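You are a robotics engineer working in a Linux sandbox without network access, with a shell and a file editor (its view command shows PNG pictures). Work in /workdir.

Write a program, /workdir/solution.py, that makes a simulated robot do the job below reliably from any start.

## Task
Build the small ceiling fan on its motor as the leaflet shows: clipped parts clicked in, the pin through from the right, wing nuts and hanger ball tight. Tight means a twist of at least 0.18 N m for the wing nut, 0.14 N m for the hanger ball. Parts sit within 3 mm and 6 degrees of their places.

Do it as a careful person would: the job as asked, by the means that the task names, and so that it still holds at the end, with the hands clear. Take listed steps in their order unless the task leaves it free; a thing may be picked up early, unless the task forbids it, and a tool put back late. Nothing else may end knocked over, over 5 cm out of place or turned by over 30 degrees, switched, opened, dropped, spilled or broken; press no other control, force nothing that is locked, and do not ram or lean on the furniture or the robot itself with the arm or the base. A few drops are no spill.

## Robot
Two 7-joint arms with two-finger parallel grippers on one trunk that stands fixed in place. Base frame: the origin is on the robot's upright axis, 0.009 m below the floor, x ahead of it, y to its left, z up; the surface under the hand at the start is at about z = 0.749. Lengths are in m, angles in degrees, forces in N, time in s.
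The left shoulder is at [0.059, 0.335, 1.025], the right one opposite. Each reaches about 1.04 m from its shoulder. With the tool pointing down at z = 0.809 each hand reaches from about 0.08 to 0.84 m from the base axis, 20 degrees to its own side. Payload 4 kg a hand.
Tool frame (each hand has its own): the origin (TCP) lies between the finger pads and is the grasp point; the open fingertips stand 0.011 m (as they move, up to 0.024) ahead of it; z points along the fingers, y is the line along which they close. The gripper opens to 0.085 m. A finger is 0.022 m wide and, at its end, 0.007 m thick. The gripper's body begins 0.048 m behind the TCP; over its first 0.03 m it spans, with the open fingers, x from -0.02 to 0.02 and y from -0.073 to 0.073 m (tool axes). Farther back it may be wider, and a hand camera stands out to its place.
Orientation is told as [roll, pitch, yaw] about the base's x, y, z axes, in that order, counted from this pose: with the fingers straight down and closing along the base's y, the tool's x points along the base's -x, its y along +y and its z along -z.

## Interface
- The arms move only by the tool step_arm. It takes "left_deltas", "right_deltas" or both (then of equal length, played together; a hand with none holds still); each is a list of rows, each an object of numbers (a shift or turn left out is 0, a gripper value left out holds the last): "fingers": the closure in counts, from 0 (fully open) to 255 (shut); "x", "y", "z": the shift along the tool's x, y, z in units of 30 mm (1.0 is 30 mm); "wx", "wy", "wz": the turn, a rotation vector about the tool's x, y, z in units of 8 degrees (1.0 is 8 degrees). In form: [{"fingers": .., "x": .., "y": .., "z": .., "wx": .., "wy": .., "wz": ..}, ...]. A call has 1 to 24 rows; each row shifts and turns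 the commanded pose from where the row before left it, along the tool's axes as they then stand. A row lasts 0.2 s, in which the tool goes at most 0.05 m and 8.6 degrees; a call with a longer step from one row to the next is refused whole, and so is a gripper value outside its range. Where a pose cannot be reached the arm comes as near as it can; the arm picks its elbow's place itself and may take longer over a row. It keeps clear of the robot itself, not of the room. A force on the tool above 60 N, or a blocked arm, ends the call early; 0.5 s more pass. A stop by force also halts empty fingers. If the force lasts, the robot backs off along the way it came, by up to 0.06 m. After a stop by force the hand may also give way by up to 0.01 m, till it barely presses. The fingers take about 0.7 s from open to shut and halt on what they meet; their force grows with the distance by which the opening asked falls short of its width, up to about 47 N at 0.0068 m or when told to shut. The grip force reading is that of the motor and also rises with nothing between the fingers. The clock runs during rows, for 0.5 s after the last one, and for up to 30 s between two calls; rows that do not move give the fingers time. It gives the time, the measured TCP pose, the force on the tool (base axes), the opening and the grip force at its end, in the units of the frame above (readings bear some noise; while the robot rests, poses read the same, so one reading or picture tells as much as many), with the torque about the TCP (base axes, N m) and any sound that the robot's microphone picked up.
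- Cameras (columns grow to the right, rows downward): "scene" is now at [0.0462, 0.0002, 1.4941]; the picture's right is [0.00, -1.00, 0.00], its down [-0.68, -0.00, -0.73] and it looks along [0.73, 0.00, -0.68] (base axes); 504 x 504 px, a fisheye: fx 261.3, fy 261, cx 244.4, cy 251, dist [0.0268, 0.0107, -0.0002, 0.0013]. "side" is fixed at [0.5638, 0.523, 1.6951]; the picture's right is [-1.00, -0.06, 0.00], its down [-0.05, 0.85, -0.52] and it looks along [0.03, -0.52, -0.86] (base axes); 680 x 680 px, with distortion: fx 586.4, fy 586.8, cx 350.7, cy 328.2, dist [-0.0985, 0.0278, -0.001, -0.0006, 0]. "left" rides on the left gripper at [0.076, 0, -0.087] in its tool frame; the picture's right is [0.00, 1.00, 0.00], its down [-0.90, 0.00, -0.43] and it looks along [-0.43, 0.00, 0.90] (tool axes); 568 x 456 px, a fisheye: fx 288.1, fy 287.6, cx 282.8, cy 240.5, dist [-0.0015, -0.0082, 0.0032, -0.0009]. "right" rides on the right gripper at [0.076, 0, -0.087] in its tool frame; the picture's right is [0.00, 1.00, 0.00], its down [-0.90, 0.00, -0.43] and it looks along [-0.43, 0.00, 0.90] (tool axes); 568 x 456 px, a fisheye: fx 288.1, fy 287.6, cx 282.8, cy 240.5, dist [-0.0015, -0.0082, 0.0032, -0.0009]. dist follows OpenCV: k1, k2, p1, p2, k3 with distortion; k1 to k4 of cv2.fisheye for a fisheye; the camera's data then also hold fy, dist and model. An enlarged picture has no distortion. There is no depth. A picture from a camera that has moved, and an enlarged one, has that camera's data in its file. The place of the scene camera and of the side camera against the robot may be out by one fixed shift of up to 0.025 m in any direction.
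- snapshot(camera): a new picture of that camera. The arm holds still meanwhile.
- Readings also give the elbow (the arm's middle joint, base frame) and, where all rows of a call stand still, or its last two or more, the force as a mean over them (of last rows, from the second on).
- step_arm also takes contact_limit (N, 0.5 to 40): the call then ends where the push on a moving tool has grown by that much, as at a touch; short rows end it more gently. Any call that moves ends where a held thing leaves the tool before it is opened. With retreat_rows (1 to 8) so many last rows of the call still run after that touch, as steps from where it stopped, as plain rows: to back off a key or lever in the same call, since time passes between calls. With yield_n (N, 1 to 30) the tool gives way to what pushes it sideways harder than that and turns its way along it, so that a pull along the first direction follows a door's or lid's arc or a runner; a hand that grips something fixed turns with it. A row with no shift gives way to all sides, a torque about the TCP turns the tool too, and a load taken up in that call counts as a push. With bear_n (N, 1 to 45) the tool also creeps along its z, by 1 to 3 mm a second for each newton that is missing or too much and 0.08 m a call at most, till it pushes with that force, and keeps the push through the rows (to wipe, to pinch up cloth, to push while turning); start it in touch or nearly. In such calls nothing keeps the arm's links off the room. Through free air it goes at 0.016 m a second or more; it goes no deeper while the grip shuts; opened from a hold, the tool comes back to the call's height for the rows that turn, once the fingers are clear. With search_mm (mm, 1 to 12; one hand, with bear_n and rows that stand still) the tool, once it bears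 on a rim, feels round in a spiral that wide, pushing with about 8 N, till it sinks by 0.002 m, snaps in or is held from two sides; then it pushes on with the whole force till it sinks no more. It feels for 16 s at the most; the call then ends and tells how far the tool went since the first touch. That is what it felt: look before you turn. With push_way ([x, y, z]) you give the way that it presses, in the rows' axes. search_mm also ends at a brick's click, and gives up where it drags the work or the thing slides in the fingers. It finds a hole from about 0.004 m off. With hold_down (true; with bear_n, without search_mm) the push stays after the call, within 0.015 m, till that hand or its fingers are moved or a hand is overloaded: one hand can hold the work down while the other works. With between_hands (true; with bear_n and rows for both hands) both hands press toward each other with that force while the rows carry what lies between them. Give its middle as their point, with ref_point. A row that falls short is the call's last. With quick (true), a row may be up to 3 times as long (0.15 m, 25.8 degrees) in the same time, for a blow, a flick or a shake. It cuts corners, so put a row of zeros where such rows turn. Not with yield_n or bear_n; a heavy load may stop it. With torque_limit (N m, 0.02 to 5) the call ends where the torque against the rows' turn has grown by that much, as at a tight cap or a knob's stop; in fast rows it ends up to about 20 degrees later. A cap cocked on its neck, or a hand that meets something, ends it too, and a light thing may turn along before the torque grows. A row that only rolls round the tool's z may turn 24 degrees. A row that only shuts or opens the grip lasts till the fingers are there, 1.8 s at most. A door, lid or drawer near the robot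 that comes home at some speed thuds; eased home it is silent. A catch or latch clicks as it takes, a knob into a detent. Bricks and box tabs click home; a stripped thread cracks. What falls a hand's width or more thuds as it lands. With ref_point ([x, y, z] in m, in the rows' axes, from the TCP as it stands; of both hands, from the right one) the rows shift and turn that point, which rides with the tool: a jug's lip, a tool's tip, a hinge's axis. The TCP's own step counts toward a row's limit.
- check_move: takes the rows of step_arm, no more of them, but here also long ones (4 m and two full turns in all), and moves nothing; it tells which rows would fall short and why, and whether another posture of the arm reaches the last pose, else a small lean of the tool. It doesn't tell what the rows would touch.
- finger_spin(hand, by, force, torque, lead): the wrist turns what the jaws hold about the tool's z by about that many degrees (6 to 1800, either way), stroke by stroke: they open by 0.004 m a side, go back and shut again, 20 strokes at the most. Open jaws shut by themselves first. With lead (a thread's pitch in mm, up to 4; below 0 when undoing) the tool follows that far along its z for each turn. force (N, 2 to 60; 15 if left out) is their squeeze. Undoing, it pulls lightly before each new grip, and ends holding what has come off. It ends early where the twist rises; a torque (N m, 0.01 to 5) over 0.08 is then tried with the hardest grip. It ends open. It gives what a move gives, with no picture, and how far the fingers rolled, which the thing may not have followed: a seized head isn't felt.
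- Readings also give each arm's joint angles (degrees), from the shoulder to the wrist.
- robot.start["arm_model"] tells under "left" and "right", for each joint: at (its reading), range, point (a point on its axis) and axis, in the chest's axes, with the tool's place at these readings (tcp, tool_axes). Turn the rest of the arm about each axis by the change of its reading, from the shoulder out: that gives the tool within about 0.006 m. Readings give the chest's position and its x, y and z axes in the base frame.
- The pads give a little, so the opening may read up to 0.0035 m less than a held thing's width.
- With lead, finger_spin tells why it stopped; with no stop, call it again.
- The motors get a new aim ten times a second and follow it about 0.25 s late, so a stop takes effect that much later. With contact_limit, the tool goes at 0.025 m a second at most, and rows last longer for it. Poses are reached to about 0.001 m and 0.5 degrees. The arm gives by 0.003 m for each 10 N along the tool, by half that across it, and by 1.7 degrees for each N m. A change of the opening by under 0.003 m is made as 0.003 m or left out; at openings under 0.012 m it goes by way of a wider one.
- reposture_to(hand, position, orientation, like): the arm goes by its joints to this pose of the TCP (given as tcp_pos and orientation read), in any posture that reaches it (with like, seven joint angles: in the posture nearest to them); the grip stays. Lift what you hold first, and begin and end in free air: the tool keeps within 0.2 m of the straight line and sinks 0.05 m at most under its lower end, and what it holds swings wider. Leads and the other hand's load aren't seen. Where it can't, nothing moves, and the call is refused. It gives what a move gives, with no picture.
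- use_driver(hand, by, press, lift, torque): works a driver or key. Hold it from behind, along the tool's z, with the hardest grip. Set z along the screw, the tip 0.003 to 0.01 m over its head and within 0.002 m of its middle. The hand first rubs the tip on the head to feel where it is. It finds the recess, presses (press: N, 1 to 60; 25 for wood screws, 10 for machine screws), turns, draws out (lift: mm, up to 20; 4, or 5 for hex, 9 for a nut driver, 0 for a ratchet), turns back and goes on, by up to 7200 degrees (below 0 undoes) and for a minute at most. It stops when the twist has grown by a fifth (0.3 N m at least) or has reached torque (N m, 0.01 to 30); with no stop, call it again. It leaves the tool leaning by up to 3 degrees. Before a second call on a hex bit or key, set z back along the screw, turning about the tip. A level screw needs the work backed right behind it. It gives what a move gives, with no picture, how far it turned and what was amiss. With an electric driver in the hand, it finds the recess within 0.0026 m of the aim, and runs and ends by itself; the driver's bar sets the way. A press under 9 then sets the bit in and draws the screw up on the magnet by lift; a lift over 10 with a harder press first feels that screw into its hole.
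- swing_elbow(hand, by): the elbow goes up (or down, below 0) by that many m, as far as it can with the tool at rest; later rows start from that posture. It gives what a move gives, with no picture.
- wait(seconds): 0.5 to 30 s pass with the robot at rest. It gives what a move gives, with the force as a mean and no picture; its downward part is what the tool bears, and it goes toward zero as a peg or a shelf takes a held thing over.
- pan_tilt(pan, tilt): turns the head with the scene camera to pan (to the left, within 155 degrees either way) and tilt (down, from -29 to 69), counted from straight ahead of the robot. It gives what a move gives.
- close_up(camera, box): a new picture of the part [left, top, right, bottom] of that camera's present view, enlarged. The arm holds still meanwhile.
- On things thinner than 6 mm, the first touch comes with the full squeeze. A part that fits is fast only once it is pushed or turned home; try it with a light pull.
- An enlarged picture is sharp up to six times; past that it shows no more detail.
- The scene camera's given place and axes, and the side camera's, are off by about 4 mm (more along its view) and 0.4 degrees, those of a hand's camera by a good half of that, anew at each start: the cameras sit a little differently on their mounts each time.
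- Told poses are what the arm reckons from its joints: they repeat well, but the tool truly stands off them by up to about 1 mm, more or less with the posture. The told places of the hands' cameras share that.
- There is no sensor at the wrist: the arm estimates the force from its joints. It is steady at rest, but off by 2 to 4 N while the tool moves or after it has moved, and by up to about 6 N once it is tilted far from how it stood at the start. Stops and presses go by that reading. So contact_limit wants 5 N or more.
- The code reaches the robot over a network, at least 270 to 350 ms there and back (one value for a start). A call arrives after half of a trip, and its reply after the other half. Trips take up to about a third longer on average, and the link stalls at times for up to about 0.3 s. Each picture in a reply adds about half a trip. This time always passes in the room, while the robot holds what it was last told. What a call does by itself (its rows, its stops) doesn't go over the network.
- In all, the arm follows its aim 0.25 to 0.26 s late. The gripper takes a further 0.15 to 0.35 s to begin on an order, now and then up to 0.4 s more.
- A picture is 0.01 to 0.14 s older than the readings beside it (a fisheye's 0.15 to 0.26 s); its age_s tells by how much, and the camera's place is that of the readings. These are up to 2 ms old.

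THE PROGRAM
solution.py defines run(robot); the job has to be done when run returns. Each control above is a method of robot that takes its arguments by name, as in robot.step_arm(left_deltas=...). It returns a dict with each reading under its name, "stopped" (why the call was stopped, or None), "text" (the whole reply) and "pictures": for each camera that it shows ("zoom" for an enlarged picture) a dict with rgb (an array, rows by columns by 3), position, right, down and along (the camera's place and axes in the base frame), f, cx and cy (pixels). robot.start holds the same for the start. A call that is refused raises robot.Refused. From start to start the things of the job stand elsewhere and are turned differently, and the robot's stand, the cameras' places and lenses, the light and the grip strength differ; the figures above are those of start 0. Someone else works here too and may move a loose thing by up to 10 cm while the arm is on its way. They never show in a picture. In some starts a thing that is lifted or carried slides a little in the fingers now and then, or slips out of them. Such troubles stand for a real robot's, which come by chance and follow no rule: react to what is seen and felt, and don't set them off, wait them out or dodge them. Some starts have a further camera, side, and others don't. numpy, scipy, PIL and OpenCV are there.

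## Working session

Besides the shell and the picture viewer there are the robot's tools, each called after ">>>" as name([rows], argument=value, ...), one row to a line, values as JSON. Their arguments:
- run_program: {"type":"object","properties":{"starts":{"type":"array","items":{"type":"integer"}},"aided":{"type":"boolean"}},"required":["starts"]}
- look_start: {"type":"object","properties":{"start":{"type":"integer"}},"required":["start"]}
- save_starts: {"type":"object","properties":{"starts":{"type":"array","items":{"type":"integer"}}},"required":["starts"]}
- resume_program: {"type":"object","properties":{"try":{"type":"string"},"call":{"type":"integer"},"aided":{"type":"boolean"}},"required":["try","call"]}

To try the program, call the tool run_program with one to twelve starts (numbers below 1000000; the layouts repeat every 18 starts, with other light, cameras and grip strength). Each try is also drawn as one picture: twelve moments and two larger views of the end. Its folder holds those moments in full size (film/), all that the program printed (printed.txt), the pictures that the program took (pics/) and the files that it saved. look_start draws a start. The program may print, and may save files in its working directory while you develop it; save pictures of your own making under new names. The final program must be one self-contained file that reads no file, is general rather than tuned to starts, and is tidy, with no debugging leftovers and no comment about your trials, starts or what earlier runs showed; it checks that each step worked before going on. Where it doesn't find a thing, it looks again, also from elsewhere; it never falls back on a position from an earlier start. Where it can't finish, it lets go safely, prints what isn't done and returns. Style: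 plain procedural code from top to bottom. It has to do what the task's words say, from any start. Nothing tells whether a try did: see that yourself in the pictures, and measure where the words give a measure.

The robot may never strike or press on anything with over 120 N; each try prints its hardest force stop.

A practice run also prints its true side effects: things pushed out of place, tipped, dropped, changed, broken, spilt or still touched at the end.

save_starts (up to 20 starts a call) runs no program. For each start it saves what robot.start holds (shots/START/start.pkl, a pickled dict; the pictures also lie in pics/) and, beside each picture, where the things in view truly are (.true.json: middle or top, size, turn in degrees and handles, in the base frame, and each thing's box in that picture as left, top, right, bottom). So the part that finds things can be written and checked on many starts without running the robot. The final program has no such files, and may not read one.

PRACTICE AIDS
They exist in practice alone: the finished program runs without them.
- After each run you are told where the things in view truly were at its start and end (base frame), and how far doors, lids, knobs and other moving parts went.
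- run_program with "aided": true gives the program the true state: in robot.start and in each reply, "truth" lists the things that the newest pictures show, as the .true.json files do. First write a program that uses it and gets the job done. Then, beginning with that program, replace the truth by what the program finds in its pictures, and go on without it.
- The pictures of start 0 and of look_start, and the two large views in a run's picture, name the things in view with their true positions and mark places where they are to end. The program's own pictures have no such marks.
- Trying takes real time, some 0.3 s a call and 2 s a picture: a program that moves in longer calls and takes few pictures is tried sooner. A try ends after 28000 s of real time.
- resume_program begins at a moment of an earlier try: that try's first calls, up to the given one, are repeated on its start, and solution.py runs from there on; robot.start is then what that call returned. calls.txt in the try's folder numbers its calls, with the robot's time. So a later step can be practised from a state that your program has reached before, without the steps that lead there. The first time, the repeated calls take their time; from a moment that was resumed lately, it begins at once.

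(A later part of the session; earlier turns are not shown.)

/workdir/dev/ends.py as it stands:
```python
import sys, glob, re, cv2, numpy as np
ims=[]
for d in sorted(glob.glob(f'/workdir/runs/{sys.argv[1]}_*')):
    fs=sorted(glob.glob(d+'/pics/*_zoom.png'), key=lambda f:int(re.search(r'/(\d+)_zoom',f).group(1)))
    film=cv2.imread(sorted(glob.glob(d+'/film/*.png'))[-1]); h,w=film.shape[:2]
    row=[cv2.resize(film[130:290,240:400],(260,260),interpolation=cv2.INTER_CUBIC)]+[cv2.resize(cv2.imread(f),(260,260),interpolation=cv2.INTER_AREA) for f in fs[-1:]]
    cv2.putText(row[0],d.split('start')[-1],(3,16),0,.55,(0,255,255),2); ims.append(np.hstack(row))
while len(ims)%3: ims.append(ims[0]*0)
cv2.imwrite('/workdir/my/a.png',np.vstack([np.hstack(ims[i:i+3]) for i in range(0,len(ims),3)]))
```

```bash
cd /workdir; cat dev/p5_see.py dev/p6_move.py
```

```text
# ---------------------------------------------------------------- finding things in pictures

LOOKS_LIKE = {"wood": [], "blue": [], "orange": ["blue", "wood"], "brass": ["wood", "orange"],
              "black": ["blue", "steel"], "steel": ["blue", "black", "wood", "orange", "brass"]}


def colour_masks(view):
    """Masks of the parts' colours, judged against the bench's green as this camera first saw it."""
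    tones = np.log(view["rgb"] + 8)
    if view["camera"] not in STATE["greens"]:
        greens = tones[(tones[..., 1] - tones[..., 0] > 0.02) & (tones[..., 1] - tones[..., 2] > -0.12)]
        STATE["greens"][view["camera"]] = np.median(greens[greens[:, 1] >= np.median(greens[:, 1])], 0)
    red, light, blue = np.moveaxis(tones - STATE["greens"][view["camera"]], -1, 0)
    red, blue = red - light, blue - light
    masks = {"blue": blue > 0.2 + 0.2 * red, "orange": (red > 0.62) & (red - 0.5 * blue + 0.4 * light > 0.85),
             "brass": (blue < -0.25) & (red < 0.15 - 0.7 * blue) & (red < 0.66)}
    masks["wood"] = (red - blue > 0.33) & ~masks["orange"] & ~masks["brass"]
    plain = ~np.any(list(masks.values()), 0)
    masks["black"] = plain & (light < np.minimum(-1.2 + 4 * red, -0.4))
    masks["steel"] = plain & ((red + blue > 0.2) | (light > 0.4) | (light < -1.0))
    masks["white"] = (red > 0.12) & (light > -0.1)
    return masks


def paint(corners, size):
    """A mask of the triangles, whose corners are given in pixels."""
    mask = np.zeros(size, np.uint8)
    for face in np.round(np.clip(corners, -2000, 2000) * 16).astype(np.int32):
        cv2.fillConvexPoly(mask, face, 1, shift=4)
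    return mask


def silhouette(view, solids, margin=0):
    faces = np.concatenate([np.zeros((0, 3, 3)), *solids])
    faces = faces[moved(inverse(view["pose"]), faces)[..., 2].min(1) > 10]
    mask = paint(project(view, faces), view["rgb"].shape[:2])
    return cv2.dilate(mask, np.ones((2 * margin + 1,) * 2, np.uint8)) > 0


def cast(view, points, height):
    """Where the rays from the camera through the points meet the level plane at this height."""
    eye = view["pose"][:3, 3]
    return eye + (points - eye) * (height - eye[2]) / np.minimum(points[..., 2:] - eye[2], -1e-6)


def seen_at(view, pixels, height):
    rays = (np.asarray(pixels, float) - view["centre"]) / view["f"]
    return cast(view, moved(view["pose"], np.concatenate([rays, np.ones_like(rays[..., :1])], -1)), height)


def match(view, evidence, model, poses, middle, radius, cell):
    """Slides the model's silhouette, in each pose, over the evidence (1 for the thing, -1 against, 0 unknown).

    The poses stand at the middle; this gives each one's best place within the radius and its score (up to 1).
    """
    shadows = [(cast(view, moved(pose, model["faces"]), middle[2]) - middle)[..., 1::-1] / cell for pose in poses]
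    size, slide = min(int(np.abs(shadows).max()) + 5, 150), int(radius / cell) + 1
    ticks = np.arange(-size - slide, size + slide + 1) * cell
    pixels = project(view, middle + np.stack([*np.meshgrid(ticks, ticks, indexing="ij"), 0 * np.diag(ticks)], -1))
    flat = sample(evidence.astype(np.float32), pixels) * in_picture(view, pixels, 0)
    found = []
    for pose, shadow in zip(poses, shadows):
        inside = paint(shadow + size, (2 * size + 1,) * 2).astype(np.float32)
        around = cv2.dilate(inside, np.ones((7, 7), np.uint8)) - inside
        scores = cv2.matchTemplate(flat, 0.65 * inside / inside.sum() - 0.35 * around / around.sum(), cv2.TM_CCORR)
        _, score, _, (column, row) = cv2.minMaxLoc(scores)
        found.append((shift((row - slide) * cell, (column - slide) * cell) @ pose, score))
    return found


def match_motor(view, height):
    """The likeliest pose of the motor with its top at this height, and its score."""
    masks = colour_masks(view)
    middle = seen_at(view, np.array(view["rgb"].shape[1::-1]) / 2, height)
    poses = [shift(*middle) @ turn(Z * yaw) for yaw in range(0, 90, 3)]
    pose, score = max(match(view, 2.0 * masks["blue"] - 1, MOTOR, poses, middle, 320, 2), key=second)
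    warmth, clip = view["rgb"][..., 0] - view["rgb"][..., 2], level(oblong(15, 29, 6, 6) - [26, 0], 4)
    poses = [pose @ turn(Z * 90 * quarter) for quarter in range(4)]
    return max(poses, key=lambda pose: sample(warmth, project(view, moved(pose, clip))[None]).mean()), score


def middle_of(name, pose):
    return moved(pose, PARTS[name]["middle"])


def cloud_of(name, pose):
    return moved(pose, PARTS[name]["model"]["cloud"])


def solid_of(thing):
    return moved(thing["pose"], PARTS[thing["name"]]["model"]["faces"])


def fixed_solids():
    return [moved(STATE["motor"], MOTOR["faces"]), moved(STATE["bench"], JIG["faces"])]


def evidence_for(name, view, others, keen=False):
    """1 where the view has the part's colour, -1 where not, 0 where a known thing accounts for what shows.

    Shade and glare can give paint and wood that colour; a keen search counts it in front of them all the same.
    """
    colour, (motor, jig) = PARTS[name]["colour"], fixed_solids()
    alike = {colour, *LOOKS_LIKE[colour]} - ({"blue", "wood"} - {colour} if keen else set())
    layers = [(jig, "steel"), (motor, "blue")]
    for thing in sorted(others, key=lambda thing: thing["pose"][2, 3]):
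        layers.append((solid_of(thing), PARTS[thing["name"]]["colour"]))
        if thing["name"] == "yoke cover" and "black" in alike:
            layers.append((moved(thing["pose"], lathe([(12, 40), (12, 55)])), "black"))
    layers.append((motor[MOTOR["faces"][..., 2].max(1) > 1], colour))
    accounted, screened = np.zeros((2, *view["rgb"].shape[:2]))
    for solid, hue in layers:
        patch = silhouette(view, [solid], 3 * (hue in alike))
        accounted[patch], screened[patch] = hue in alike, 0.5
    beyond = [moved(STATE["leaflet"] @ shift(-6), LEAFLET["faces"] * 1.03),
              *(moved(STATE["bench"], box(-400, -236, y, y + 100, -1, 0)) for y in range(-800, 800, 100))]
    evidence = np.where(colour_masks(view)[colour], 1 - accounted, screened - 1)
    return evidence * ~silhouette(view, view["gripper"] + beyond, 4)


def agreement(name, pose, view, evidence):
    inside = silhouette(view, [moved(pose, PARTS[name]["model"]["faces"])])
    shown = in_picture(view, project(view, moved(pose, PARTS[name]["model"]["points"]))).mean()
    return evidence[inside].mean() * shown if inside.any() else 0.0


def recognise(name, views, evidence, pixel, radius, floor, hunches=()):
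    """The part's likeliest pose near the pixel of the first view, resting at about this height, and its merit."""
    kind, view, guesses = PARTS[name], views[0], []
    for rest in kind["rests"]:
        middle = seen_at(view, pixel, floor + middle_of(name, rest)[2])
        poses = [shift(*middle[:2], floor) @ turn(Z * yaw) @ rest for yaw in range(0, 360, 10)]
        found = match(view, evidence, kind["model"], poses, middle, radius, kind["radius"] / 36)
        scores = np.array([score for _, score in found])
        peaks = np.flatnonzero((scores == ndimage.maximum_filter(scores, 7, mode="wrap")) & (scores > 0.15))
        guesses += [found[i][0] for i in peaks[np.argsort(-scores[peaks])[:3]]]
    best = (None, -1.0)
    for guess in [*hunches, *guesses]:
        pose, support = fit(kind["model"], guess, views, [4, 4, 3, 4, 4, 8], len(views) + 0.5 + kind["radius"] / 25,
                            blockers=fixed_solids() if hunches else ())
        best = max(best, (pose, support + 0.5 * agreement(name, pose, view, evidence)), key=second)
    return best


def blob_poses(name, views, evidences, middle, count=150):
    """Poses near the middle, turned any way, whose silhouettes best cover the evidence in all the views."""
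    kind, random = PARTS[name], STATE["random"]
    points, cells = random.choice(kind["model"]["cloud"], 500) - kind["middle"], int(16 + 320 / kind["radius"])
    maps = [cv2.resize(evidence, (cells, cells), interpolation=cv2.INTER_AREA) for evidence in evidences]
    turns, places = Rotation.from_quat(random.normal(size=(count, 4))).as_matrix(), np.tile(middle, (count, 1))
    best = np.full(count, -np.inf)
    for stride in np.geomspace(8, 0.5, 120):
        new_turns = Rotation.from_rotvec(random.normal(0, stride / 12, (count, 3))).as_matrix() @ turns
        new_places, scores = places + random.normal(0, stride, (count, 3)), 0
        clouds = points @ new_turns.swapaxes(1, 2) + new_places[:, None]
        for view, evidence in zip(views, maps):
            columns, rows = (project(view, clouds) * cells / len(view["rgb"])).astype(int).clip(0, cells - 1).T
            covers = np.zeros((count, cells, cells))
            covers[np.arange(count), rows, columns] = 1
            scores += np.sum(covers * evidence, (1, 2))
        gain = scores > best
        turns[gain], places[gain], best[gain] = new_turns[gain], new_places[gain], scores[gain]
    poses = np.tile(np.eye(4), (count, 1, 1))
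    poses[:, :3, :3], poses[:, :3, 3] = turns, places
    return poses[np.argsort(-best)[:40]] @ shift(*-kind["middle"])


def recognise_tumbled(name, views, others, middle):
    """The likeliest pose of a part that may lie any way near the middle, and its support."""
    evidences, random, found = [evidence_for(name, view, others, True) for view in views], STATE["random"], []
    guesses = blob_poses(name, views, evidences, middle)
    blockers = fixed_solids() + [solid_of(thing) for thing in others if thing["fitted"]]
    for _ in range(4):
        for guess in guesses:
            pose, support = fit(PARTS[name]["model"], guess, views, [8, 8, 8, 20, 20, 20], 4, blockers=blockers)
            share = np.mean([agreement(name, pose, *pair) for pair in zip(views, evidences)])
            framed = all(in_picture(view, project(view, middle_of(name, pose))) for view in views)
            sunk = cloud_of(name, pose)[:, 2].min() < STATE["bench"][2, 3] - 3
            found.append((pose, support * (framed and not sunk) + min(share - 0.15, 0)))
        guesses = [shift(*random.normal(0, 1.5, 3)) @ about(middle_of(name, pose), random.normal(0, 10, 3)) @ pose
                   for pose, _ in 2 * sorted(found, key=second)[-15:]]
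    return max(found, key=second)


def spot_stood_rod(view, others):
    pose, support = fit(PARTS["downrod"]["model"], STATE["bench"] @ ROD_STAND, [view], [1, 1, 0.3, 1.5, 1.5, 0.1],
                        blockers=fixed_solids())
    share = agreement("downrod", pose, view, evidence_for("downrod", view, others))
    return [(pose, 2.0 + support)] if support > 0.3 and share > 0.15 else []


def spot(name, view, others, keen):
    """All that looks like this part in the view, on the bench or up on the fan, as poses with their merits."""
    kind, evidence, found = PARTS[name], evidence_for(name, view, others, keen), []
    fan = np.concatenate(fixed_solids()[:1] + [solid_of(thing) for thing in others if thing["fitted"]])
    floors, eye = (STATE["bench"][2, 3] + kind["perch"], STATE["motor"][2, 3] + 3), view["pose"][:3, 3]
    scale = view["f"] / (eye[2] - floors[0])
    density = cv2.GaussianBlur((evidence > 0).astype(np.float32), (0, 0), kind["radius"] * scale / 5)
    for _ in range(8):
        _, peak, _, pixel = cv2.minMaxLoc(density)
        if peak < 0.2:
            break
        floor = floors[int(hidden(eye, seen_at(view, [pixel], floors[1] - 15), fan)[0])]
        pose, merit = recognise(name, [view], evidence, pixel, kind["radius"], floor)
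        cv2.circle(density, pixel, int(0.6 * kind["radius"] * scale), 0, -1)
        if merit > (0.35 if keen else 0.5):
            found.append((pose, merit))
            solid = [moved(pose, kind["model"]["faces"])]
            density[silhouette(view, solid, int(kind["radius"] * scale / 5))] = 0
            evidence[silhouette(view, solid, 1)] = 0
    return found + (spot_stood_rod(view, others) if name == "downrod" else [])


def match_leaflet(view):
    """The pose of the leaflet's board, from the head's picture in which the motor was found."""
    motor, _ = match_motor(view, STATE["motor"][2, 3])
    view = view | {"pose": shift(*STATE["motor"][:3, 3] - motor[:3, 3]) @ view["pose"]}
    evidence = 2.0 * ndimage.binary_fill_holes(colour_masks(view)["white"]) - 1
    poses = [STATE["bench"] @ shift(250) @ turn(Z * yaw) for yaw in range(-30, 31, 3)]
    pose, _ = max(match(view, evidence, LEAFLET, poses, poses[0][:3, 3], 300, 6), key=second)
    return fit(LEAFLET, pose, [view], [15, 15, 0.01, 0.01, 0.01, 4], 15)[0]


def overlap(a, b):
    """Whether two things are so near that they must be one and the same."""
    width = max(np.sort(np.ptp(PARTS[thing["name"]]["model"]["points"], axis=0))[1] for thing in (a, b))
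    return np.linalg.norm(middle_of(a["name"], a["pose"])[:2] - middle_of(b["name"], b["pose"])[:2]) < 0.5 * width + 4


def take_stock(views, refuted, keen):
    """The things in the views that are neither known nor refuted. Look-alikes compete for each place."""
    things = list(STATE["things"])
    for names in (["blade"], ["yoke cover", "canopy"], ["clamp", "downrod"], ["hanger ball", "capacitor"],
                  ["terminal block"], ["pin"], ["wing nut"]):
        seen = [{"name": name, "pose": pose, "merit": merit} for name in names if missing(name, things)
                for view in views for pose, merit in spot(name, view, things, keen)]
        for thing in sorted(seen, key=lambda thing: -thing["merit"]):
            rivals = [rival for rival in things if rival["name"] in names]
            rivals += [rival for rival in refuted if rival["name"] == thing["name"]]
            if missing(thing["name"], things) and not any(overlap(thing, rival) for rival in rivals):
                things.append(thing | dict.fromkeys(("sure", "handled", "fast", "fitted"), False))
    return things[len(STATE["things"]):]


def missing(name, things):
    return PARTS[name]["count"] - sum(thing["name"] == name for thing in things)


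# ---------------------------------------------------------------- moving clear of things

def all_but(thing):
    return [rival for rival in STATE["things"] if rival is not thing]


def obstacles(things):
    models = {"motor": MOTOR, "bench": JIG, "leaflet": LEAFLET}
    fixed = [moved(STATE[key], model["cloud"]) for key, model in models.items()]
    return np.concatenate(fixed + [cloud_of(thing["name"], thing["pose"]) for thing in things])


def height_map(points, spread):
    """A function that tells how high the points rise within the spread of any places."""
    def cells(places):
        return tuple(np.moveaxis(np.clip(places[..., :2] / 5 + 300, 0, 599).astype(int), -1, 0))

    heights = np.full((600, 600), STATE["bench"][2, 3], np.float32)
    np.maximum.at(heights, cells(points), points[:, 2].astype(np.float32))
    heights = cv2.dilate(heights, cv2.getStructuringElement(cv2.MORPH_ELLIPSE, (2 * int(spread / 5) + 1,) * 2))
    return lambda places: heights[cells(places)]


def room(points, pose, width, most=10.0):
    """How near the gripper comes to any of the points, up to the given distance."""
< truncated lines 276-305 >
...len(line(path[-1], following, pace)) > 1:
            path += line(path[-1], pose, pace)
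    sweep(hand, path + poses[-1:])
    note("   joints", hand, read(hand, "joint angles").round(), np.round(posture(hand, poses[-1])[:4]), "minbend %.0f" % posture(hand, np.array(poses))[2].min())
    return poses[-1]


def travel(hand, goal, then=(), width=None):
    """Takes the hand to the goal and on along further poses; the fingers take their opening before it comes down.

    An arm that has twisted itself up on the way is first straightened out in free air.
    """
    width = opening(hand) if width is None else width
    above = swing_over(hand, goal, width)
    joints = read(hand, "joint angles")
    if joints[5] < 0 or abs(joints[2]) > 75 or gap(tool(hand), above)[1] > 5:
        note("UNTANGLE")
        free_air = standby(hand, 0)
        swing_over(hand, free_air, width)
        reposture(hand, free_air)
        above = swing_over(hand, goal, width)
    if gap(tool(hand), above)[0] > 30 or gap(tool(hand), above)[1] > 10:
        raise Failed("the arm fell short")
    if abs(width - opening(hand)) > 1.5 and not STATE["load"]:
        fingers(hand, width)
    sweep(hand, [within_reach(hand, pose) for pose in (above, goal, *then)])


def standby(hand, aside):
    """A pose high above the bench, so many degrees out to the hand's own side."""
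    facing = heading(STATE["bench"][:3, 0]) if "bench" in STATE else 0
    return from_polar(hand, [facing + (aside if hand == "left" else -aside), 440, 1040, 0, 0, 0])


def park(hand):
    if gap(tool(hand), standby(hand, 70))[0] > 70:
        travel(hand, standby(hand, 70))


# ---------------------------------------------------------------- looking

MOUNT = shift(76, 0, -87) @ turn(Y * -25.36) @ turn(Z * 90)


def zoom(hand, point, half):
    """An enlarged picture from the hand's camera that shows so many mm to either side of the point."""
    call("wait", seconds=0.5)
    lens = STATE["start"]["pictures"][hand]
    local = moved(inverse(tool(hand) @ MOUNT @ STATE["correction"][hand]), point)
    middle = [lens["cx"], lens["cy"]] + lens["f"] * np.radians(between(local, Z)) * unit(local[:2])
    radius = np.clip(lens["f"] * np.arctan(half / np.linalg.norm(local)), 44, 160)
    middle = np.clip(middle, radius, np.array(lens["rgb"].shape[1::-1]) - 1 - radius)
    reply = call("close_up", camera=hand, box=[int(v) for v in (*middle - radius, *middle + radius)])
    view = view_of(reply["pictures"]["zoom"], STATE["correction"][hand])
    return view | {"camera": hand, "gripper": [moved(tool(hand), gripper_solid(opening(hand)))]}


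ASPECTS = np.array([(slant, side, aside) for slant in span(55, 5) for side in span(120, 15) for aside in (0, 10, 20)])
STANCES = np.array([turn(Z * side) @ turn(Y * (slant + aside)) @ turn(Z * 90) @ DOWN for slant, side, aside in ASPECTS])
SIGHTLINES = np.array([(turn(Z * side) @ turn(Y * slant))[:3, 2] for slant, side, _ in ASPECTS])


def sightline(slant, bearing):
    """The direction from a thing to a camera, with the bearing counted in the bench's frame."""
    return (STATE["bench"] @ turn(Z * bearing) @ turn(Y * slant))[:3, 2]


def viewpoint(hand, point, distance, direction=Z):
    """An easy, safe pose from which the camera sees the point from about this direction, and its cost."""
    outward = turn(Z * heading(point - shoulder(hand)))
    poses = STANCES.copy()
    poses[:, :3, 3] = SIGHTLINES * distance
    poses = shift(*point) @ outward @ poses @ inverse(MOUNT)
    costs = (strain(hand, poses) + (between(moved(outward, SIGHTLINES), direction) / 15) ** 2
             + np.sum((ASPECTS[:, 1:] / [110, 30]) ** 2, 1))
    points = obstacles(STATE["things"])[::3]
    for index in np.argsort(costs)[:np.isfinite(costs).sum()]:
        pose = poses[index]
        if moved(pose, gripper_points(85))[:, 2].min() > STATE["bench"][2, 3] + 40 and room(points, pose, 85, 26) > 25:
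            return pose, costs[index]
    return None, np.inf


def look(hand, point, distance, half, direction=Z):
    pose, _ = viewpoint(hand, point, distance, direction)
    if pose is None:
        raise Failed("there is no place to look from")
    park(other(hand))
    travel(hand, pose, width=85)
    return zoom(hand, point, half)


def outlooks(thing, hand, points, middle, distance):
    """Ways to look at these points of the thing: the direction asked, its cost, the true one and the share hidden."""
    blockers, options = np.concatenate(fixed_solids() + [solid_of(rival) for rival in all_but(thing)]), []
    for way in [sightline(slant, bearing) for slant in (15, 30, 45) for bearing in range(0, 360, 45)]:
        pose, cost = viewpoint(hand, middle, distance, way)
        if cost < 50:
            eye = (pose @ MOUNT)[:3, 3]
            options.append((way, cost, unit(eye - middle), hidden(eye, points, blockers).mean()))
    if not options:
        raise Failed(f"the {thing['name']} cannot be looked at")
    return options


def look_twice(thing):
    """Two close views of the thing, from directions well apart in which little hides it."""
    name, radius, middle = thing["name"], PARTS[thing["name"]]["radius"], middle_of(thing["name"], thing["pose"])
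    hand, points = nearer_hand(middle), cloud_of(name, thing["pose"])[::20] + 2 * Z
    options = [(way, cost + between(way, Z) / 30 + 15 * unseen + STATE["random"].uniform(0, STATE["failures"]), sight)
               for way, cost, sight, unseen in outlooks(thing, hand, points, middle, 230 + radius)]
    first = min(options, key=second)
    last = min(options, key=lambda option: option[1] + (min(between(option[2], first[2]) - 40, 0) / 8) ** 2)
    return [look(hand, middle, 230 + radius, 20 + radius, option[0]) for option in (first, last)]


def nearer_hand(point):
    """The hand that looks at this point more easily, with a liking for the one that is already out."""
    return min(STATE["hands"], key=lambda hand: np.linalg.norm(point - shoulder(hand))
               + 0.4 * np.linalg.norm(point - tool(hand)[:3, 3]))


def set_motor(pose):
    STATE["motor"] = shift(*pose[:3, 3]) @ turn(Z * heading(pose[:3, 0]))
    STATE["bench"] = STATE["motor"] @ shift(0, 0, -MOTOR_HEIGHT)


def find_motor():
    """Looks round with the head till it sees the motor."""
    for pan, tilt in ((0, 48), (-40, 48), (40, 48), (-20, 40), (20, 40), (-75, 48), (75, 48), (0, 56)):
        call("pan_tilt", pan=pan, tilt=tilt)
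        picture = call("close_up", camera="scene", box=[134, 141, 354, 361])["pictures"]["zoom"]
        view = view_of(picture) | {"camera": ("scene", pan, tilt)}
        motor, score = match_motor(view, 795)
        if score > 0.45:
            set_motor(motor)
            STATE["leaflet"] = match_leaflet(view)
            return view
    raise Failed("the motor is nowhere in sight")


def measure_motor(hand):
    """Looks at the motor from four sides, which also tells how the hand's camera truly sits."""
    views = [look(hand, STATE["motor"][:3, 3], 290, 160)]
    heights = STATE["motor"][2, 3] + np.array(span(30))
    motor, _ = max((match_motor(views[0], height) for height in heights), key=second)
    motor, _ = fit(MOTOR, motor, views, [9, 9, 20, 0.3, 0.3, 5], 4)
    views += [look(hand, motor[:3, 3], 290, 115, sightline(*way)) for way in ((40, 95), (30, 180), (40, -95))]
    motor, correction, support = calibrate(views, motor)
    if support < 0.25:
        raise Failed("the motor could not be measured")
    STATE["correction"][hand] = correction
    return motor


def refit(thing, views, slack=(4, 4, 6, 6, 6, 6), scope=4.0):
    """Fits the thing anew to those of the views that show it, and gives the support."""
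    name, middle = thing["name"], middle_of(thing["name"], thing["pose"])
    views = sorted((view for view in views if in_picture(view, project(view, middle))),
                   key=lambda view: np.linalg.norm(view["pose"][:3, 3] - middle))[:4] or views[:1]
    blockers = fixed_solids() + [solid_of(rival) for rival in all_but(thing)]
    thing["pose"], support = fit(PARTS[name]["model"], thing["pose"], views, slack, scope, blockers=blockers)
    return support


def settled(name, pose):
    """The pose, laid exactly into the rest that it is close to.

    A lying nut is levelled at its lower wing. The downrod stands only in slots, which run along the bench's x.
    """
    kind, middle, floor, dip = PARTS[name], middle_of(name, pose), STATE["bench"][2, 3], 0
    if name == "pin":
        back = Z if abs(pose[2, 0]) < 0.9 else -STATE["bench"][:3, 0]
        pose = pose @ turn(X * -heading(back @ pose[:3, [2, 1]]))
    if name == "downrod" and pose[2, 2] > 0.97:
        pose = pose @ turn(Z * (heading(STATE["bench"][:3, 0]) - heading(pose[:3, 0])))
    if name in ON_ROD and abs(pose[2, 2]) < 0.9:
        pose = pose @ turn(Z * heading(-pose[2]))
    if name == "wing nut" and abs(pose[2, 2]) < 0.7:
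        pose, dip = pose @ turn(Z * heading(-pose[2])), min(18 * abs(pose[2, 1]), 4.8)
    for rest in kind["rests"] if name not in ("blade", "downrod") else ():
        up = pose[:3, :3] @ rest[2, :3]
        for perch in (0, kind["perch"]):
            rise = floor + perch + middle_of(name, rest)[2] - middle[2]
            if between(up, Z) < {"pin": 3, "wing nut": 13}.get(name, 8) and -4 < -rise < 2:
                return shift(0, 0, rise - dip * (abs(rest[2, 2]) < 0.1)) @ about(middle, swing(up, Z)) @ pose
    return afloat(name, shift(0, 0, -dip) @ pose)


def afloat(name, pose):
    """The pose, raised where the part would reach into the bench."""
    return shift(0, 0, max(STATE["bench"][2, 3] - cloud_of(name, pose)[:, 2].min(), 0)) @ pose


def turned_over(thing):
    return thing["pose"] @ about(PARTS[thing["name"]]["middle"], X * 180)


def mix_ups(name, pose):
    """The pose and those that are easily taken for it."""
    if name == "wing nut" and pose[2, 2] > 0.9:
        return [pose @ spin for spin in ROUND[:12]]
    if name == "downrod" and pose[2, 2] < 0.9:
        return [pose @ about(72 * Z, X * flip) @ shift(0, 0, slide) @ spin
                for flip in (0, 180) for slide in span(18, 6) for spin in ROUND[:12:2]]
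    return [pose]


def inspect(thing):
    """Measures a thing from two sides; it is struck off where it is not there."""
    name = thing["name"]
    thing["pose"] = expected = afloat(name, thing["pose"])
    middle, views, on_seat = middle_of(name, expected), look_twice(thing), np.isfinite(nearest_seat(thing)[1])
    evidence = evidence_for(name, views[0], all_but(thing)) * (not on_seat)
    thing["pose"], merit = recognise(name, views, evidence, project(views[0], middle), 12,
                                     cloud_of(name, expected)[:, 2].min(), mix_ups(name, expected))
    support = refit(thing, views, scope=2)
    if name == "wing nut" and merit > 0.3:
        support += 0.06  # its polished faces mirror the bench, so its edges are faint
    if support < 0.36 and not thing["fast"]:
        pose, rival = recognise_tumbled(name, views, all_but(thing), middle)
        note("TUMBLED" if rival > support + 0.05 else "tumble", support, rival, gap(pose, thing["pose"]))
        if rival > support + 0.05:
            thing["pose"], support = pose, rival
    if name in ("blade", "clamp") and thing["pose"][2, 2] < 0:
        thing["pose"] = turned_over(thing)
    note("inspect", name, on_seat, merit, support, middle_of(name, thing["pose"]) - middle, "low", cloud_of(name, thing["pose"])[:, 2].min() - STATE["bench"][2, 3], "tilt", between(thing["pose"][:3, 2], Z))
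    keep("insa", views[0], [thing]), keep("insb", views[1], [thing])
    if support < 0.25 and not thing["fast"]:
        STATE.update(things=all_but(thing), surveyed=False)
        raise Failed(f"the {name} is not where it was")
    thing["sure"] = np.linalg.norm(middle_of(name, thing["pose"]) - middle) < 15
    if thing["sure"] and name in ("capacitor", "terminal block") and not thing["fast"]:
        find_top(thing)


def find_top(thing):
    """Turns a block's pose so that its z points out of the face with the screws or the print."""
    strip = np.dstack([*np.meshgrid(np.linspace(-3.5, 3.5, 20), np.linspace(-11, 11, 60)), np.zeros((60, 20))])
    poses, votes = [thing["pose"], turned_over(thing)], [0.0, 0.0]
    for number, pose in enumerate(poses):
        top, normal, hand = pose @ shift(*2 * PARTS[thing["name"]]["middle"]), pose[:3, 2], nearer_hand(pose[:3, 3])
        if normal[2] < -0.5:
            continue
        options = outlooks(thing, hand, moved(top, strip.reshape(-1, 3)[::7] * [1.7, 1.5, 1]), top[:3, 3], 230)
        way, clarity = max(((way, normal @ sight - 2 * unseen - cost / 200) for way, cost, sight, unseen in options),
                           key=second)
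        view = look(hand, top[:3, 3], 230, 30, way)
        tones = np.log(sample(view["rgb"], project(view, moved(top, strip))) + 8)[..., 2]
        pattern = np.mean(np.std(tones - ndimage.gaussian_filter1d(tones, 8, axis=0), axis=0))
        note("top", thing["name"], pattern, clarity)
        keep("top", view, [thing])
        votes[number] = np.log(pattern / 0.07 + 0.01) * np.clip(clarity - 0.1, 0, 0.4)
    thing["pose"] = poses[int(np.argmax(votes))]


def confirmed(thing, views):
    """Measures a thing that was spotted in the views. A doubtful one has to stand up to a close look."""
    refit(thing, views)
    try:
        if thing["merit"] < 0.82:
            inspect(thing)
    except Failed:
        note("REFUTED", thing["name"])
        STATE["things"] = all_but(thing)
        return False
    return True


def survey():
    """Finds all loose things anew, looking from other sides too while any is missing."""
    for number, slant in enumerate((25 * (STATE["failures"] > 3), 25, 40)):
        direction = sightline(slant, STATE["random"].uniform(90, 270))
        middle = STATE["bench"] @ shift(*STATE["random"].uniform([10, -30], [50, 30]))
        places = [moved(middle, [x * (-1) ** row, 400 - 225 * row, 0]) for row in range(5) for x in (-150, 0, 150)]
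        views, refuted = [look(nearer_hand(place), place, 420, 190, direction) for place in places], []
        if not number:
            STATE["leaflet"], _ = fit(LEAFLET, STATE["leaflet"] @ shift(-5), views, [15, 15, 0.01, 0.01, 0.01, 3], 20)
            STATE["things"] = [thing for thing in STATE["things"] if thing["fitted"] or nearest_seat(thing)[1] < np.inf]
        for keen in (False, True, True, True):
            found = take_stock(views, refuted, keen)
            STATE["things"] += found
            if found: note("stock", number, keen, [(thing["name"], round(thing["merit"], 2)) for thing in found if keen or thing["merit"] < 0.85], "MISSING", [name for name in PARTS if missing(name, STATE["things"])])
            refuted += [lead for lead, thing in zip(map(dict, found), found) if not confirmed(thing, views)]
        if not any(missing(name, STATE["things"]) for name in PARTS):
            break
    STATE["surveyed"] = True
```

```bash
cd /workdir; python3 dev/ends.py 063; cat runs/063_start186431/printed.txt; echo ------; cat runs/063_start287189/printed.txt; ls runs/063_start186431; wc -l runs/063_start186431/calls.txt runs/063_start287189/calls.txt
```

```text
Setback: the clamp has slipped out.
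Setback: the clamp had to be drawn out first.
Setback: the arm fell short.
Setback: the clamp has slipped out.
Setback: the wing nut is not yet tight.
Setback: the wing nut is not home.
Setback: the wing nut has shifted in the fingers.
Setback: the wing nut has slipped out.
Setback: no wing nut is to be seen.
Setback: the wing nut is not where it was.
Setback: the wing nut is not where it was.
Setback: the wing nut has moved.
Setback: the wing nut is not where it was.
Setback: the wing nut is not where it was.
Setback: the wing nut has moved.
Setback: the wing nut is not where it was.
Setback: the wing nut is not where it was.
Setback: the wing nut has moved.
Setback: the wing nut is not where it was.
Setback: the wing nut is not where it was.
Setback: the wing nut is not where it was.
Not done: wing nut, downrod, pin, yoke cover, canopy, hanger ball.
------
Setback: the wing nut has slipped out.
Setback: the wing nut is not where it was.
Setback: the wing nut is not where it was.
Setback: the wing nut is not where it was.
Setback: no wing nut is to be seen.
Setback: the wing nut is not where it was.
Setback: the wing nut is not where it was.
Setback: the wing nut is not where it was.
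Setback: the wing nut is not where it was.
Setback: the wing nut is not where it was.
Setback: no wing nut is to be seen.
Setback: the wing nut is not where it was.
Setback: the wing nut is not where it was.
Setback: the wing nut is not where it was.
Setback: the wing nut has moved.
Setback: the wing nut has moved.
Setback: the wing nut is not where it was.
Setback: the wing nut is not where it was.
Not done: wing nut, downrod, pin, yoke cover, canopy, hanger ball.
calls.txt
film
film.png
pics
printed.txt
solution.py
  2945 runs/063_start186431/calls.txt
  3631 runs/063_start287189/calls.txt
  6576 total
```

View /workdir/my/a.png

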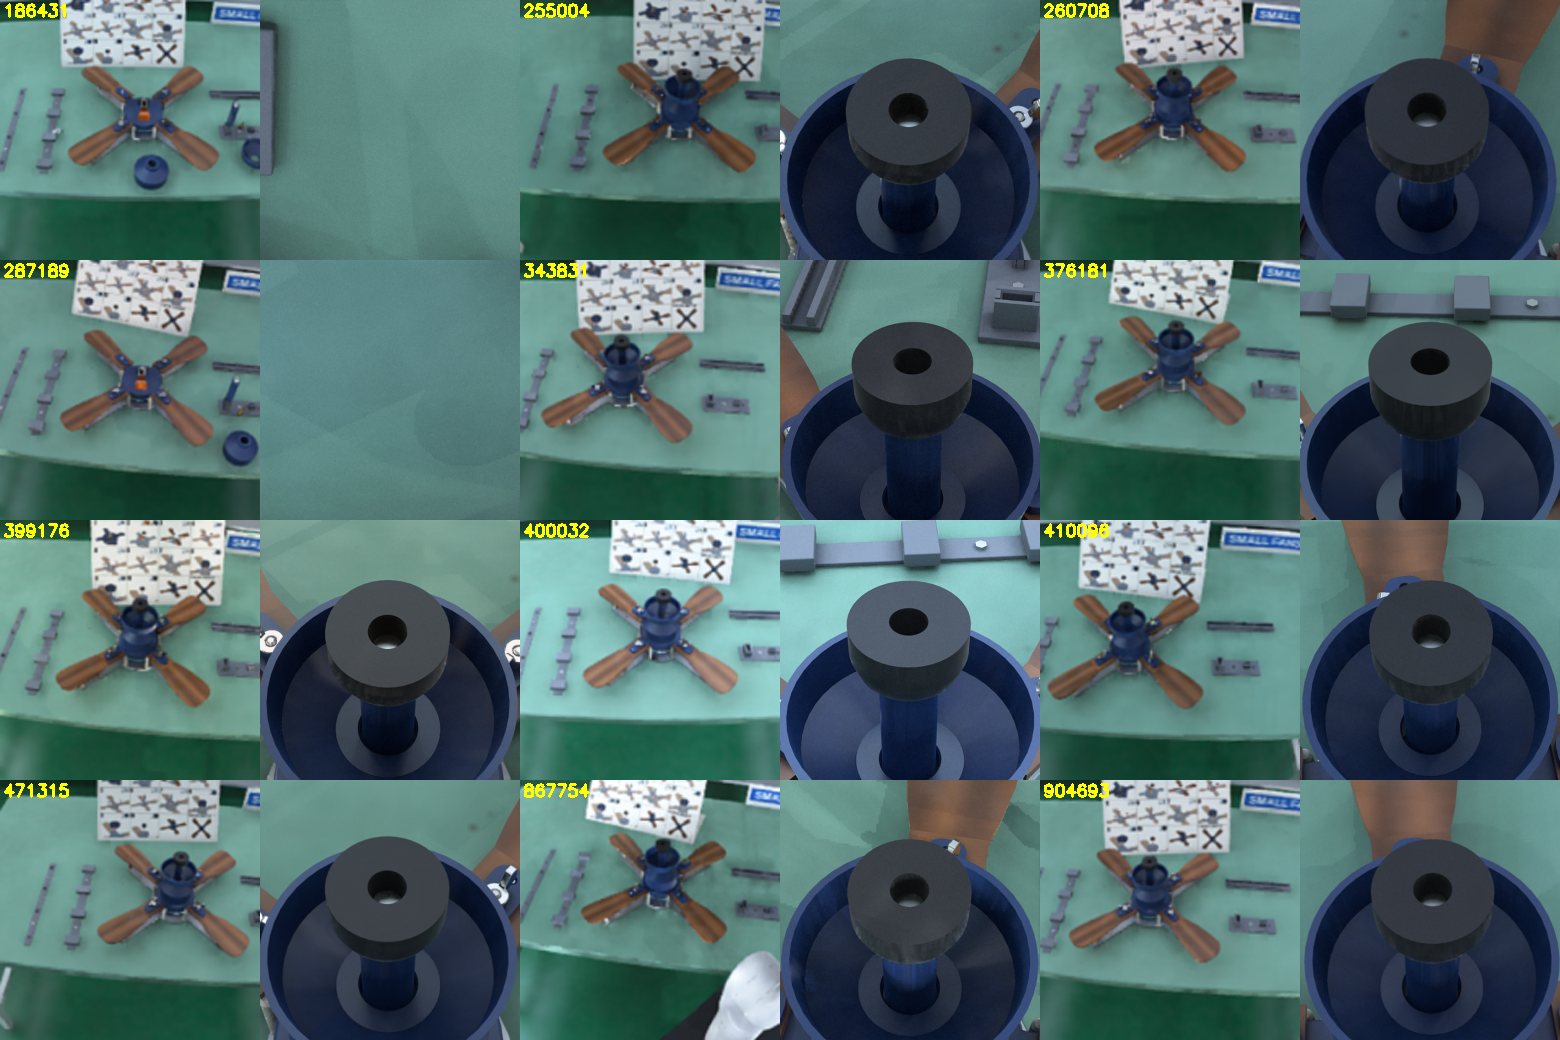

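```bash
cd /workdir; cat dev/p7_plan.py
```

```text
# ---------------------------------------------------------------- the parts' seats

ROUND = [turn(Z * angle) for angle in range(0, 360, 15)]

# In the leaflet's order: the part's place (on the motor, or on each of its arms), the turns that make no
# difference, how far before that place the part begins to go on, and how far before it the hand lets go.
SEATS = {
    "terminal block": (shift(-26), ROUND[::12], 6, 2),
    "capacitor": (shift(26), ROUND[::12], 6, 2),
    "blade": (shift(), ROUND[:1], 21, 0),
    "clamp": (shift(0, 0, 4.9), ROUND[::12], 16, 0),
    "wing nut": (shift(0, 0, 10.9), ROUND, 10, 5.2),
    "downrod": (shift(), ROUND[::12], 32, 0),
    "pin": (shift(0, -8.55, 18.8) @ turn(Z * 90), [turn(X * angle) for angle in span(30)], 30, 7),
    "yoke cover": (shift(), ROUND, 126, 0),
    "canopy": (shift(0, 0, 55.5), ROUND, 71, 0),
    "hanger ball": (shift(0, 0, 110.8), ROUND, 14.5, 5.5),
}
ON_ROD = ("yoke cover", "canopy", "hanger ball")


def fitted_things():
    return [thing for thing in STATE["things"] if thing["fitted"]]


def taken_seats(name):
    return [thing["pose"] for thing in fitted_things() if thing["name"] == name]


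def free_seats(name):
    (seat, turns), taken = SEATS[name][:2], taken_seats(name)
    seats = [STATE["motor"] @ base @ seat for base in (ARMS if PARTS[name]["count"] == 4 else [np.eye(4)])]
    return [seat @ twist for seat in seats if all(gap(seat, pose)[0] > 30 for pose in taken) for twist in turns]


def way_out(name):
    """The direction from which the part comes to its seat."""
    return -STATE["motor"][:3, 1] if name == "pin" else Z


def nearest_seat(thing):
    """The seat, and how far the thing has yet to go in to it: infinitely far unless it is in line."""
    pose, way = settled(thing["name"], thing["pose"]), way_out(thing["name"])
    seat = min(free_seats(thing["name"]), key=lambda seat: sum(gap(seat, pose)))
    offset = (pose - seat)[:3, 3]
    in_line = np.linalg.norm(np.cross(offset, way)) < 3 and offset @ way > -3 and gap(seat, pose)[1] < 12
    return seat, offset @ way if in_line else np.inf


def blade_points(seats):
    return np.concatenate([np.zeros((0, 3)), *(cloud_of("blade", seat) for seat in seats)])


def covered(thing, seats, margin=20):
    """Whether blades on these seats would stand over the thing."""
    points = cloud_of(thing["name"], thing["pose"])
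    return np.any(height_map(blade_points(seats), margin)(points) > points[:, 2] + 15)


# ---------------------------------------------------------------- choosing grips

def resting_places(thing, rests, count):
    """Poses in which the thing could be put down on the open bench, clear of the fan's blades."""
    name, floor, random = thing["name"], STATE["bench"][2, 3], STATE["random"]
    points = obstacles(all_but(thing))
    fan = blade_points(STATE["motor"] @ ARMS)
    heights = height_map(points, 8) if name == "blade" else height_map(np.concatenate([points, fan]), 35)
    places, outline = [], PARTS[name]["model"]["cloud"][::9]
    for _ in range(30 * count):
        local = (shift(random.uniform(-180, 230), random.uniform(-520, 520)) @ turn(Z * random.uniform(0, 360))
                 @ rests[random.integers(len(rests))])
        on_bench = moved(local, outline)[:, 0].min() > -222
        if on_bench and heights(moved(STATE["bench"] @ local, outline)).max() < floor + 1:
            places.append(STATE["bench"] @ local)
            if len(places) == count:
                break
    return places


def makeshift_grips(name, pose):
    """Grips from all sides on a small part just as it lies. The more askew they meet it, the more they cost."""
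    holds = []
    for spin in np.arange(0, 180, 15) + heading(pose[:3, np.abs(pose[2, :3]).argmin()]):
        frame = inverse(pose) @ shift(*middle_of(name, pose)) @ turn(Z * spin)
        points = cloud_of(name, inverse(frame))
        patches = [points[side * points[:, 1] > (side * points[:, 1]).max() - 0.7] for side in (1, -1)]
        a, b = (np.r_[patch[:, :2].mean(0), np.percentile(patch[:, 2], 70)] for patch in patches)
        anchor, skew = frame @ shift(*(a + b)[:2] / 2, min(a[2], b[2])), np.hypot(*(a - b)[::2])
        holds += grips(anchor, round(np.ptp(points[:, 1])), span(65, 13), (3.5,), cost=1 + skew / 3, seats=False)
    return holds


def lift_off_bench(poses, width):
    """How much these tool poses must be raised for the gripper to clear the bench."""
    boxes, up = gripper_boxes(width), poses[..., 2, :3].copy()
    up[..., 1] = -abs(up[..., 1])
    lowest = (np.maximum(up, 0) @ boxes[:, 0::2].T + np.minimum(up, 0) @ boxes[:, 1::2].T).min(-1)
    return np.maximum(STATE["bench"][2, 3] - 0.3 - lowest - poses[..., 2, 3], 0)


def over_bench(pose, width):
    return shift(0, 0, lift_off_bench(pose, width)) @ pose


def best_access(points, pose, width, ways):
    """The cost, the direction of approach and the opening with which the gripper best gets to the pose."""
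    best, points = (np.inf, None, None), points[np.linalg.norm(points - moved(pose, -70 * Z), axis=1) < 190]
    for spare in (14, 7):
        jaw = min(width + spare, 85)
        for way in ways:
            free = spare / 2
            for back, up in ((0, 0), (10, 0), (25, 0), (45, 0), (70, 0), (55, 20), (55, 45)):
                free = room(points, shift(*way * back + Z * up) @ pose, jaw, free) if free > 0.3 else 0
            if free > 3:
                return 0, way, jaw
            if free > 0.3 and 3 / free - 1 < best[0]:
                best = (3 / free - 1, way, jaw)
    return best


def grip_costs(name, places, final, holds):
    """For each place (rows) and each hand and grip (columns): the costs of taking the part and of leaving it."""
    poses = places[:, None] @ holds["pose"]
    lifts, leans = np.zeros(poses.shape[:2]), between(poses[..., :3, 2], -Z)
    for width in np.unique(holds["width"]):
        lifts[:, holds["width"] == width] = lift_off_bench(poses[:, holds["width"] == width], width)
    possible = (leans < 68) & (lifts < 3)
    slants = between((poses[final] @ MOUNT)[..., :3, 3] - places[final, None, :3, 3], way_out(name))
    take, put, doubts = [], [], np.zeros(lifts.shape)
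    for grasp in STATE["tried"]:
        doubts[0] += 5 * (np.linalg.norm((poses[0] - grasp) / [0.4, 0.4, 0.4, 40], axis=(1, 2)) < 1)
    for hand in STATE["hands"]:
        costs = np.full(lifts.shape, np.inf)
        costs[possible] = strain(hand, poses[possible]) + (leans[possible] / 50) ** 2
        take.append(costs + holds["cost"] + doubts + np.where(lifts < 1.5, 2 * lifts, np.inf))
        costs += 0.4 * lifts + np.linalg.norm(places[:, None, :3, 3] - places[0, :3, 3], axis=2) / 600
        costs += (abs(between(places[:, :3, 2], Z) - 20) < 5)[:, None]
        costs[~holds["seats"] & (final[:, None] | (abs(poses[..., 2, 1]) > 0.15))] = np.inf
        costs[final] += (slants / 45) ** 2 + strain(hand, shift(*way_out(name) * SEATS[name][2]) @ poses[final])
        put.append(costs)
    return np.hstack(take), np.hstack(put)


def cheapest_route(take, put, final, direct):
    """The cost and the legs (from, column, to) of the cheapest way from place 0 to a final place."""
    onward = np.where(final, 0, np.inf)
    for _ in range(3):
        onward = np.where(final, 0, (take + (put + onward[:, None]).min(0)).min(1) + 3)
        onward[0] = np.inf
    legs, costs, place = [], [], 0
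    while not final[place]:
        totals = take[place] + put + np.where(final & (not direct and not legs), np.inf, onward)[:, None]
        target, column = np.unravel_index(totals.argmin(), totals.shape)
        if np.isinf(totals.min()):
            return np.inf, []
        legs.append((place, column, target))
        costs.append(totals.min())
        place = target
    return costs[0], legs


def plan_over(thing, seats, stopovers, choice, direct):
    """The first move of the cheapest way to a seat with these grips; at stopovers the grip or hand is changed."""
    name, around, access = thing["name"], obstacles(all_but(thing)), {}
    holds = {key: np.array([hold[key] for hold in choice]) for key in choice[0]}
    ends = [shift(*way_out(name) * SEATS[name][3]) @ seat for seat in seats]
    places = np.array([settled(name, thing["pose"]), *ends, *stopovers])
    final = np.repeat([False, True, False], [1, len(seats), len(stopovers)])
    take, put = grip_costs(name, places, final, holds)
    for _ in range(1500):
        cost, legs = cheapest_route(take, put, final, direct)
        if not legs:
            break
        stops = [(place, column % len(choice)) for start, column, end in legs for place in (start, end)]
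        if all(stop in access for stop in stops):
            _, column, end = legs[0]
            return choice[column % len(choice)] | {
                "thing": thing, "hand": STATE["hands"][column // len(choice)], "cost": cost, "final": final[end],
                "take": access[stops[0]], "put": access[stops[1]], "place": [None, *seats, *stopovers][end]}
        for place, hold in set(stops) - set(access):
            pose = over_bench(places[place] @ holds["pose"][hold], holds["width"][hold])
            ways = [way_out(name)] if final[place] else [Z, -pose[:3, 2]]
            ways += [] if place else [unit(-pose[:3, 2] * [1, 1, 0.3])]
            points = np.concatenate([around, cloud_of(name, places[place])])
            toll, *access[place, hold] = best_access(points, pose, holds["width"][hold], ways)
            take[place, hold::len(choice)] += toll
            put[place, hold::len(choice)] += toll
    return {"cost": np.inf}


def plan(thing, direct=True):
    """The next move for the thing: straight to its seat if that is easy, else by way of the open bench."""
    name, kind, pose = thing["name"], PARTS[thing["name"]], settled(thing["name"], thing["pose"])
    seats, rests = free_seats(name), kind["layings"]
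    if name == "blade":
        if covered(thing, taken_seats(name), 5):
            return {"cost": np.inf}
        loose = [rival for rival in all_but(thing) if not rival["fitted"]]
        seats = [seat for seat in seats if not any(covered(rival, [seat]) for rival in loose)] or seats
    move = plan_over(thing, seats, [], kind["grips"], direct)
    if move["cost"] > 11:
        move = plan_over(thing, seats, resting_places(thing, rests, 300), kind["grips"], direct)
    if move["cost"] > 20 and kind["radius"] < 30:
        as_it_lies = shift(*-pose[:2, 3], -cloud_of(name, pose)[:, 2].min()) @ pose
        rival = plan_over(thing, seats, resting_places(thing, [*rests, as_it_lies], 400),
                          kind["grips"] + makeshift_grips(name, pose), direct)
        move = min(move, rival, key=lambda move: move["cost"])
    note("plan", name, {key: move.get(key) for key in ("hand", "cost", "final", "seats", "width", "take", "put")})
    return move


def easiest(courses, costs, width, things):
    """The hand and the course of tool poses that suit best, among those that leave the gripper room."""
    costs = np.array([strain(hand, courses).mean(1) + costs + gap(tool(hand), courses[0, 0])[0] / 1000
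                      for hand in STATE["hands"]])
    costs += STATE["random"].uniform(0, 0.5 * STATE["failures"], costs.shape)
    points = obstacles(things)
    points = points[np.linalg.norm(points - courses[..., :3, 3].mean((0, 1)), axis=1) < 250]
    for index in np.argsort(costs, None)[:np.isfinite(costs).sum()]:
        course = courses[index % len(courses)]
        if all(room(points, pose, width, 3) > 2 for pose in course):
            return STATE["hands"][index // len(courses)], course
    raise Failed("no hand gets there")


def touches(face, leans, rolls=(0,)):
    """Tool poses in which the shut fingertips touch a face (a pose with z out of its middle), flat or by an edge."""
    tips = [turn(Y * lean) @ DOWN @ shift(aside, 0, -fingertip(0)) @ turn(Z * roll) for lean in leans for roll in rolls
            for aside in ([(6.8 if roll else 10.5) * np.sign(lean)] if lean else [0, 3, -3])]
    return np.concatenate([face @ spin @ tips for spin in ROUND])


def trail(name, pose, point, pull):
    """The poses that a part goes through while this point of it is drawn across the bench."""
    poses, count = [], int(np.linalg.norm(pull) / 5)
    for share in np.arange(count) / count:
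        lever = (point + pull * share - middle_of(name, pose)) * [1, 1, 0]
        spin = np.cross(lever, pull / count) / (lever @ lever + (0.42 * PARTS[name]["radius"]) ** 2)
        pose = shift(*pull / count) @ about(point + pull * share, np.degrees(spin)) @ pose
        poses.append(pose)
    return poses


def pull_on(name, pose, hooked):
    """A random pull on the part, by its top or hooked behind it: where to touch, the pull and the part's poses."""
    random, cloud, floor = STATE["random"], cloud_of(name, pose), STATE["bench"][2, 3]
    facing = turn(Z * random.uniform(0, 360))
    way = facing[:3, 0]
    pull = way * random.uniform(25, 70 + PARTS[name]["radius"])
    if hooked:
        middle = middle_of(name, pose)
        point = middle + way * (np.min((cloud - middle) @ way) - random.uniform(3, 16))
        return shift(*point[:2], floor + 4.5) @ facing, pull, trail(name, pose, middle, pull)
    for point in random.choice(cloud, (99, 2)).mean(1):
        nearby = cloud[np.linalg.norm((cloud - point)[:, :2], axis=1) < 5]
        if len(nearby) >= 20:
            break
    return shift(*point[:2], nearby[:, 2].max(initial=floor)) @ facing, pull, trail(name, pose, point, pull)


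def plan_drag(thing):
    """A hand and a course on which its shut fingertips draw the thing to where it is easier to take.

    The hand turns as the thing would by itself, so it does not matter how well the fingertips cling to it.
    """
    name, start, floor, options = thing["name"], thing["pose"], STATE["bench"][2, 3], []
    pose, points, small = settled(name, start), obstacles(all_but(thing)), PARTS[name]["radius"] < 30
    cloud, around, tall = cloud_of(name, pose), KDTree(points), KDTree(points[points[:, 2] > floor + 25, :2])
    for hooked in STATE["random"].random(800) < 0.6 * small:
        face, pull, poses = pull_on(name, pose, hooked)
        outlines = [cloud_of(name, later)[::5] for later in poses]
        if (moved(inverse(STATE["bench"]), middle_of(name, poses[-1]))[0] < -200
                or any(around.query(outline + 4 * Z, distance_upper_bound=2)[0].min() < 2 for outline in outlines[1:])):
            continue
        motions = np.array(poses[::-4][::-1]) @ inverse(pose)
        tips = [tip for tip in STATE["random"].choice(touches(face, span(60), (0, 90)), 80)
                if not hooked or (3 < room(cloud, tip, 0) < 9 and min(abs(face[:3, 0] @ tip[:3, :2])) < 0.3)]
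        if not tips:
            continue
        courses = np.array([[shift(0, 0, 40) @ tip @ shift(0, 0, -50), tip @ shift(0, 0, -50), tip @ shift(0, 0, -14),
                             tip, *motions @ tip] for tip in tips])
        try:
            hand, course = easiest(courses, between(courses[:, 0, :3, 2], -Z) / 30, 0, all_but(thing))
        except Failed:
            continue
        clearance = min(tall.query(outlines[-1][:, :2])[0].min(), 60)
        options.append(((hand, course, poses[-1]), np.linalg.norm(pull) / 30 - clearance / 6 - 8 * hooked))
        if len(options) == 50:
            break
    if not options:
        raise Failed(f"the {name} can be neither taken nor drawn out")
    rated = []
    for option, cost in sorted(options, key=second)[:8 if small else 50]:
        thing["pose"] = option[2]
        rated.append((option, cost + min(plan(thing)["cost"], 60)))
    thing["pose"] = start
    note("drag options", len(options), sorted(round(cost) for _, cost in rated))
    return min(rated, key=second)[0]
```

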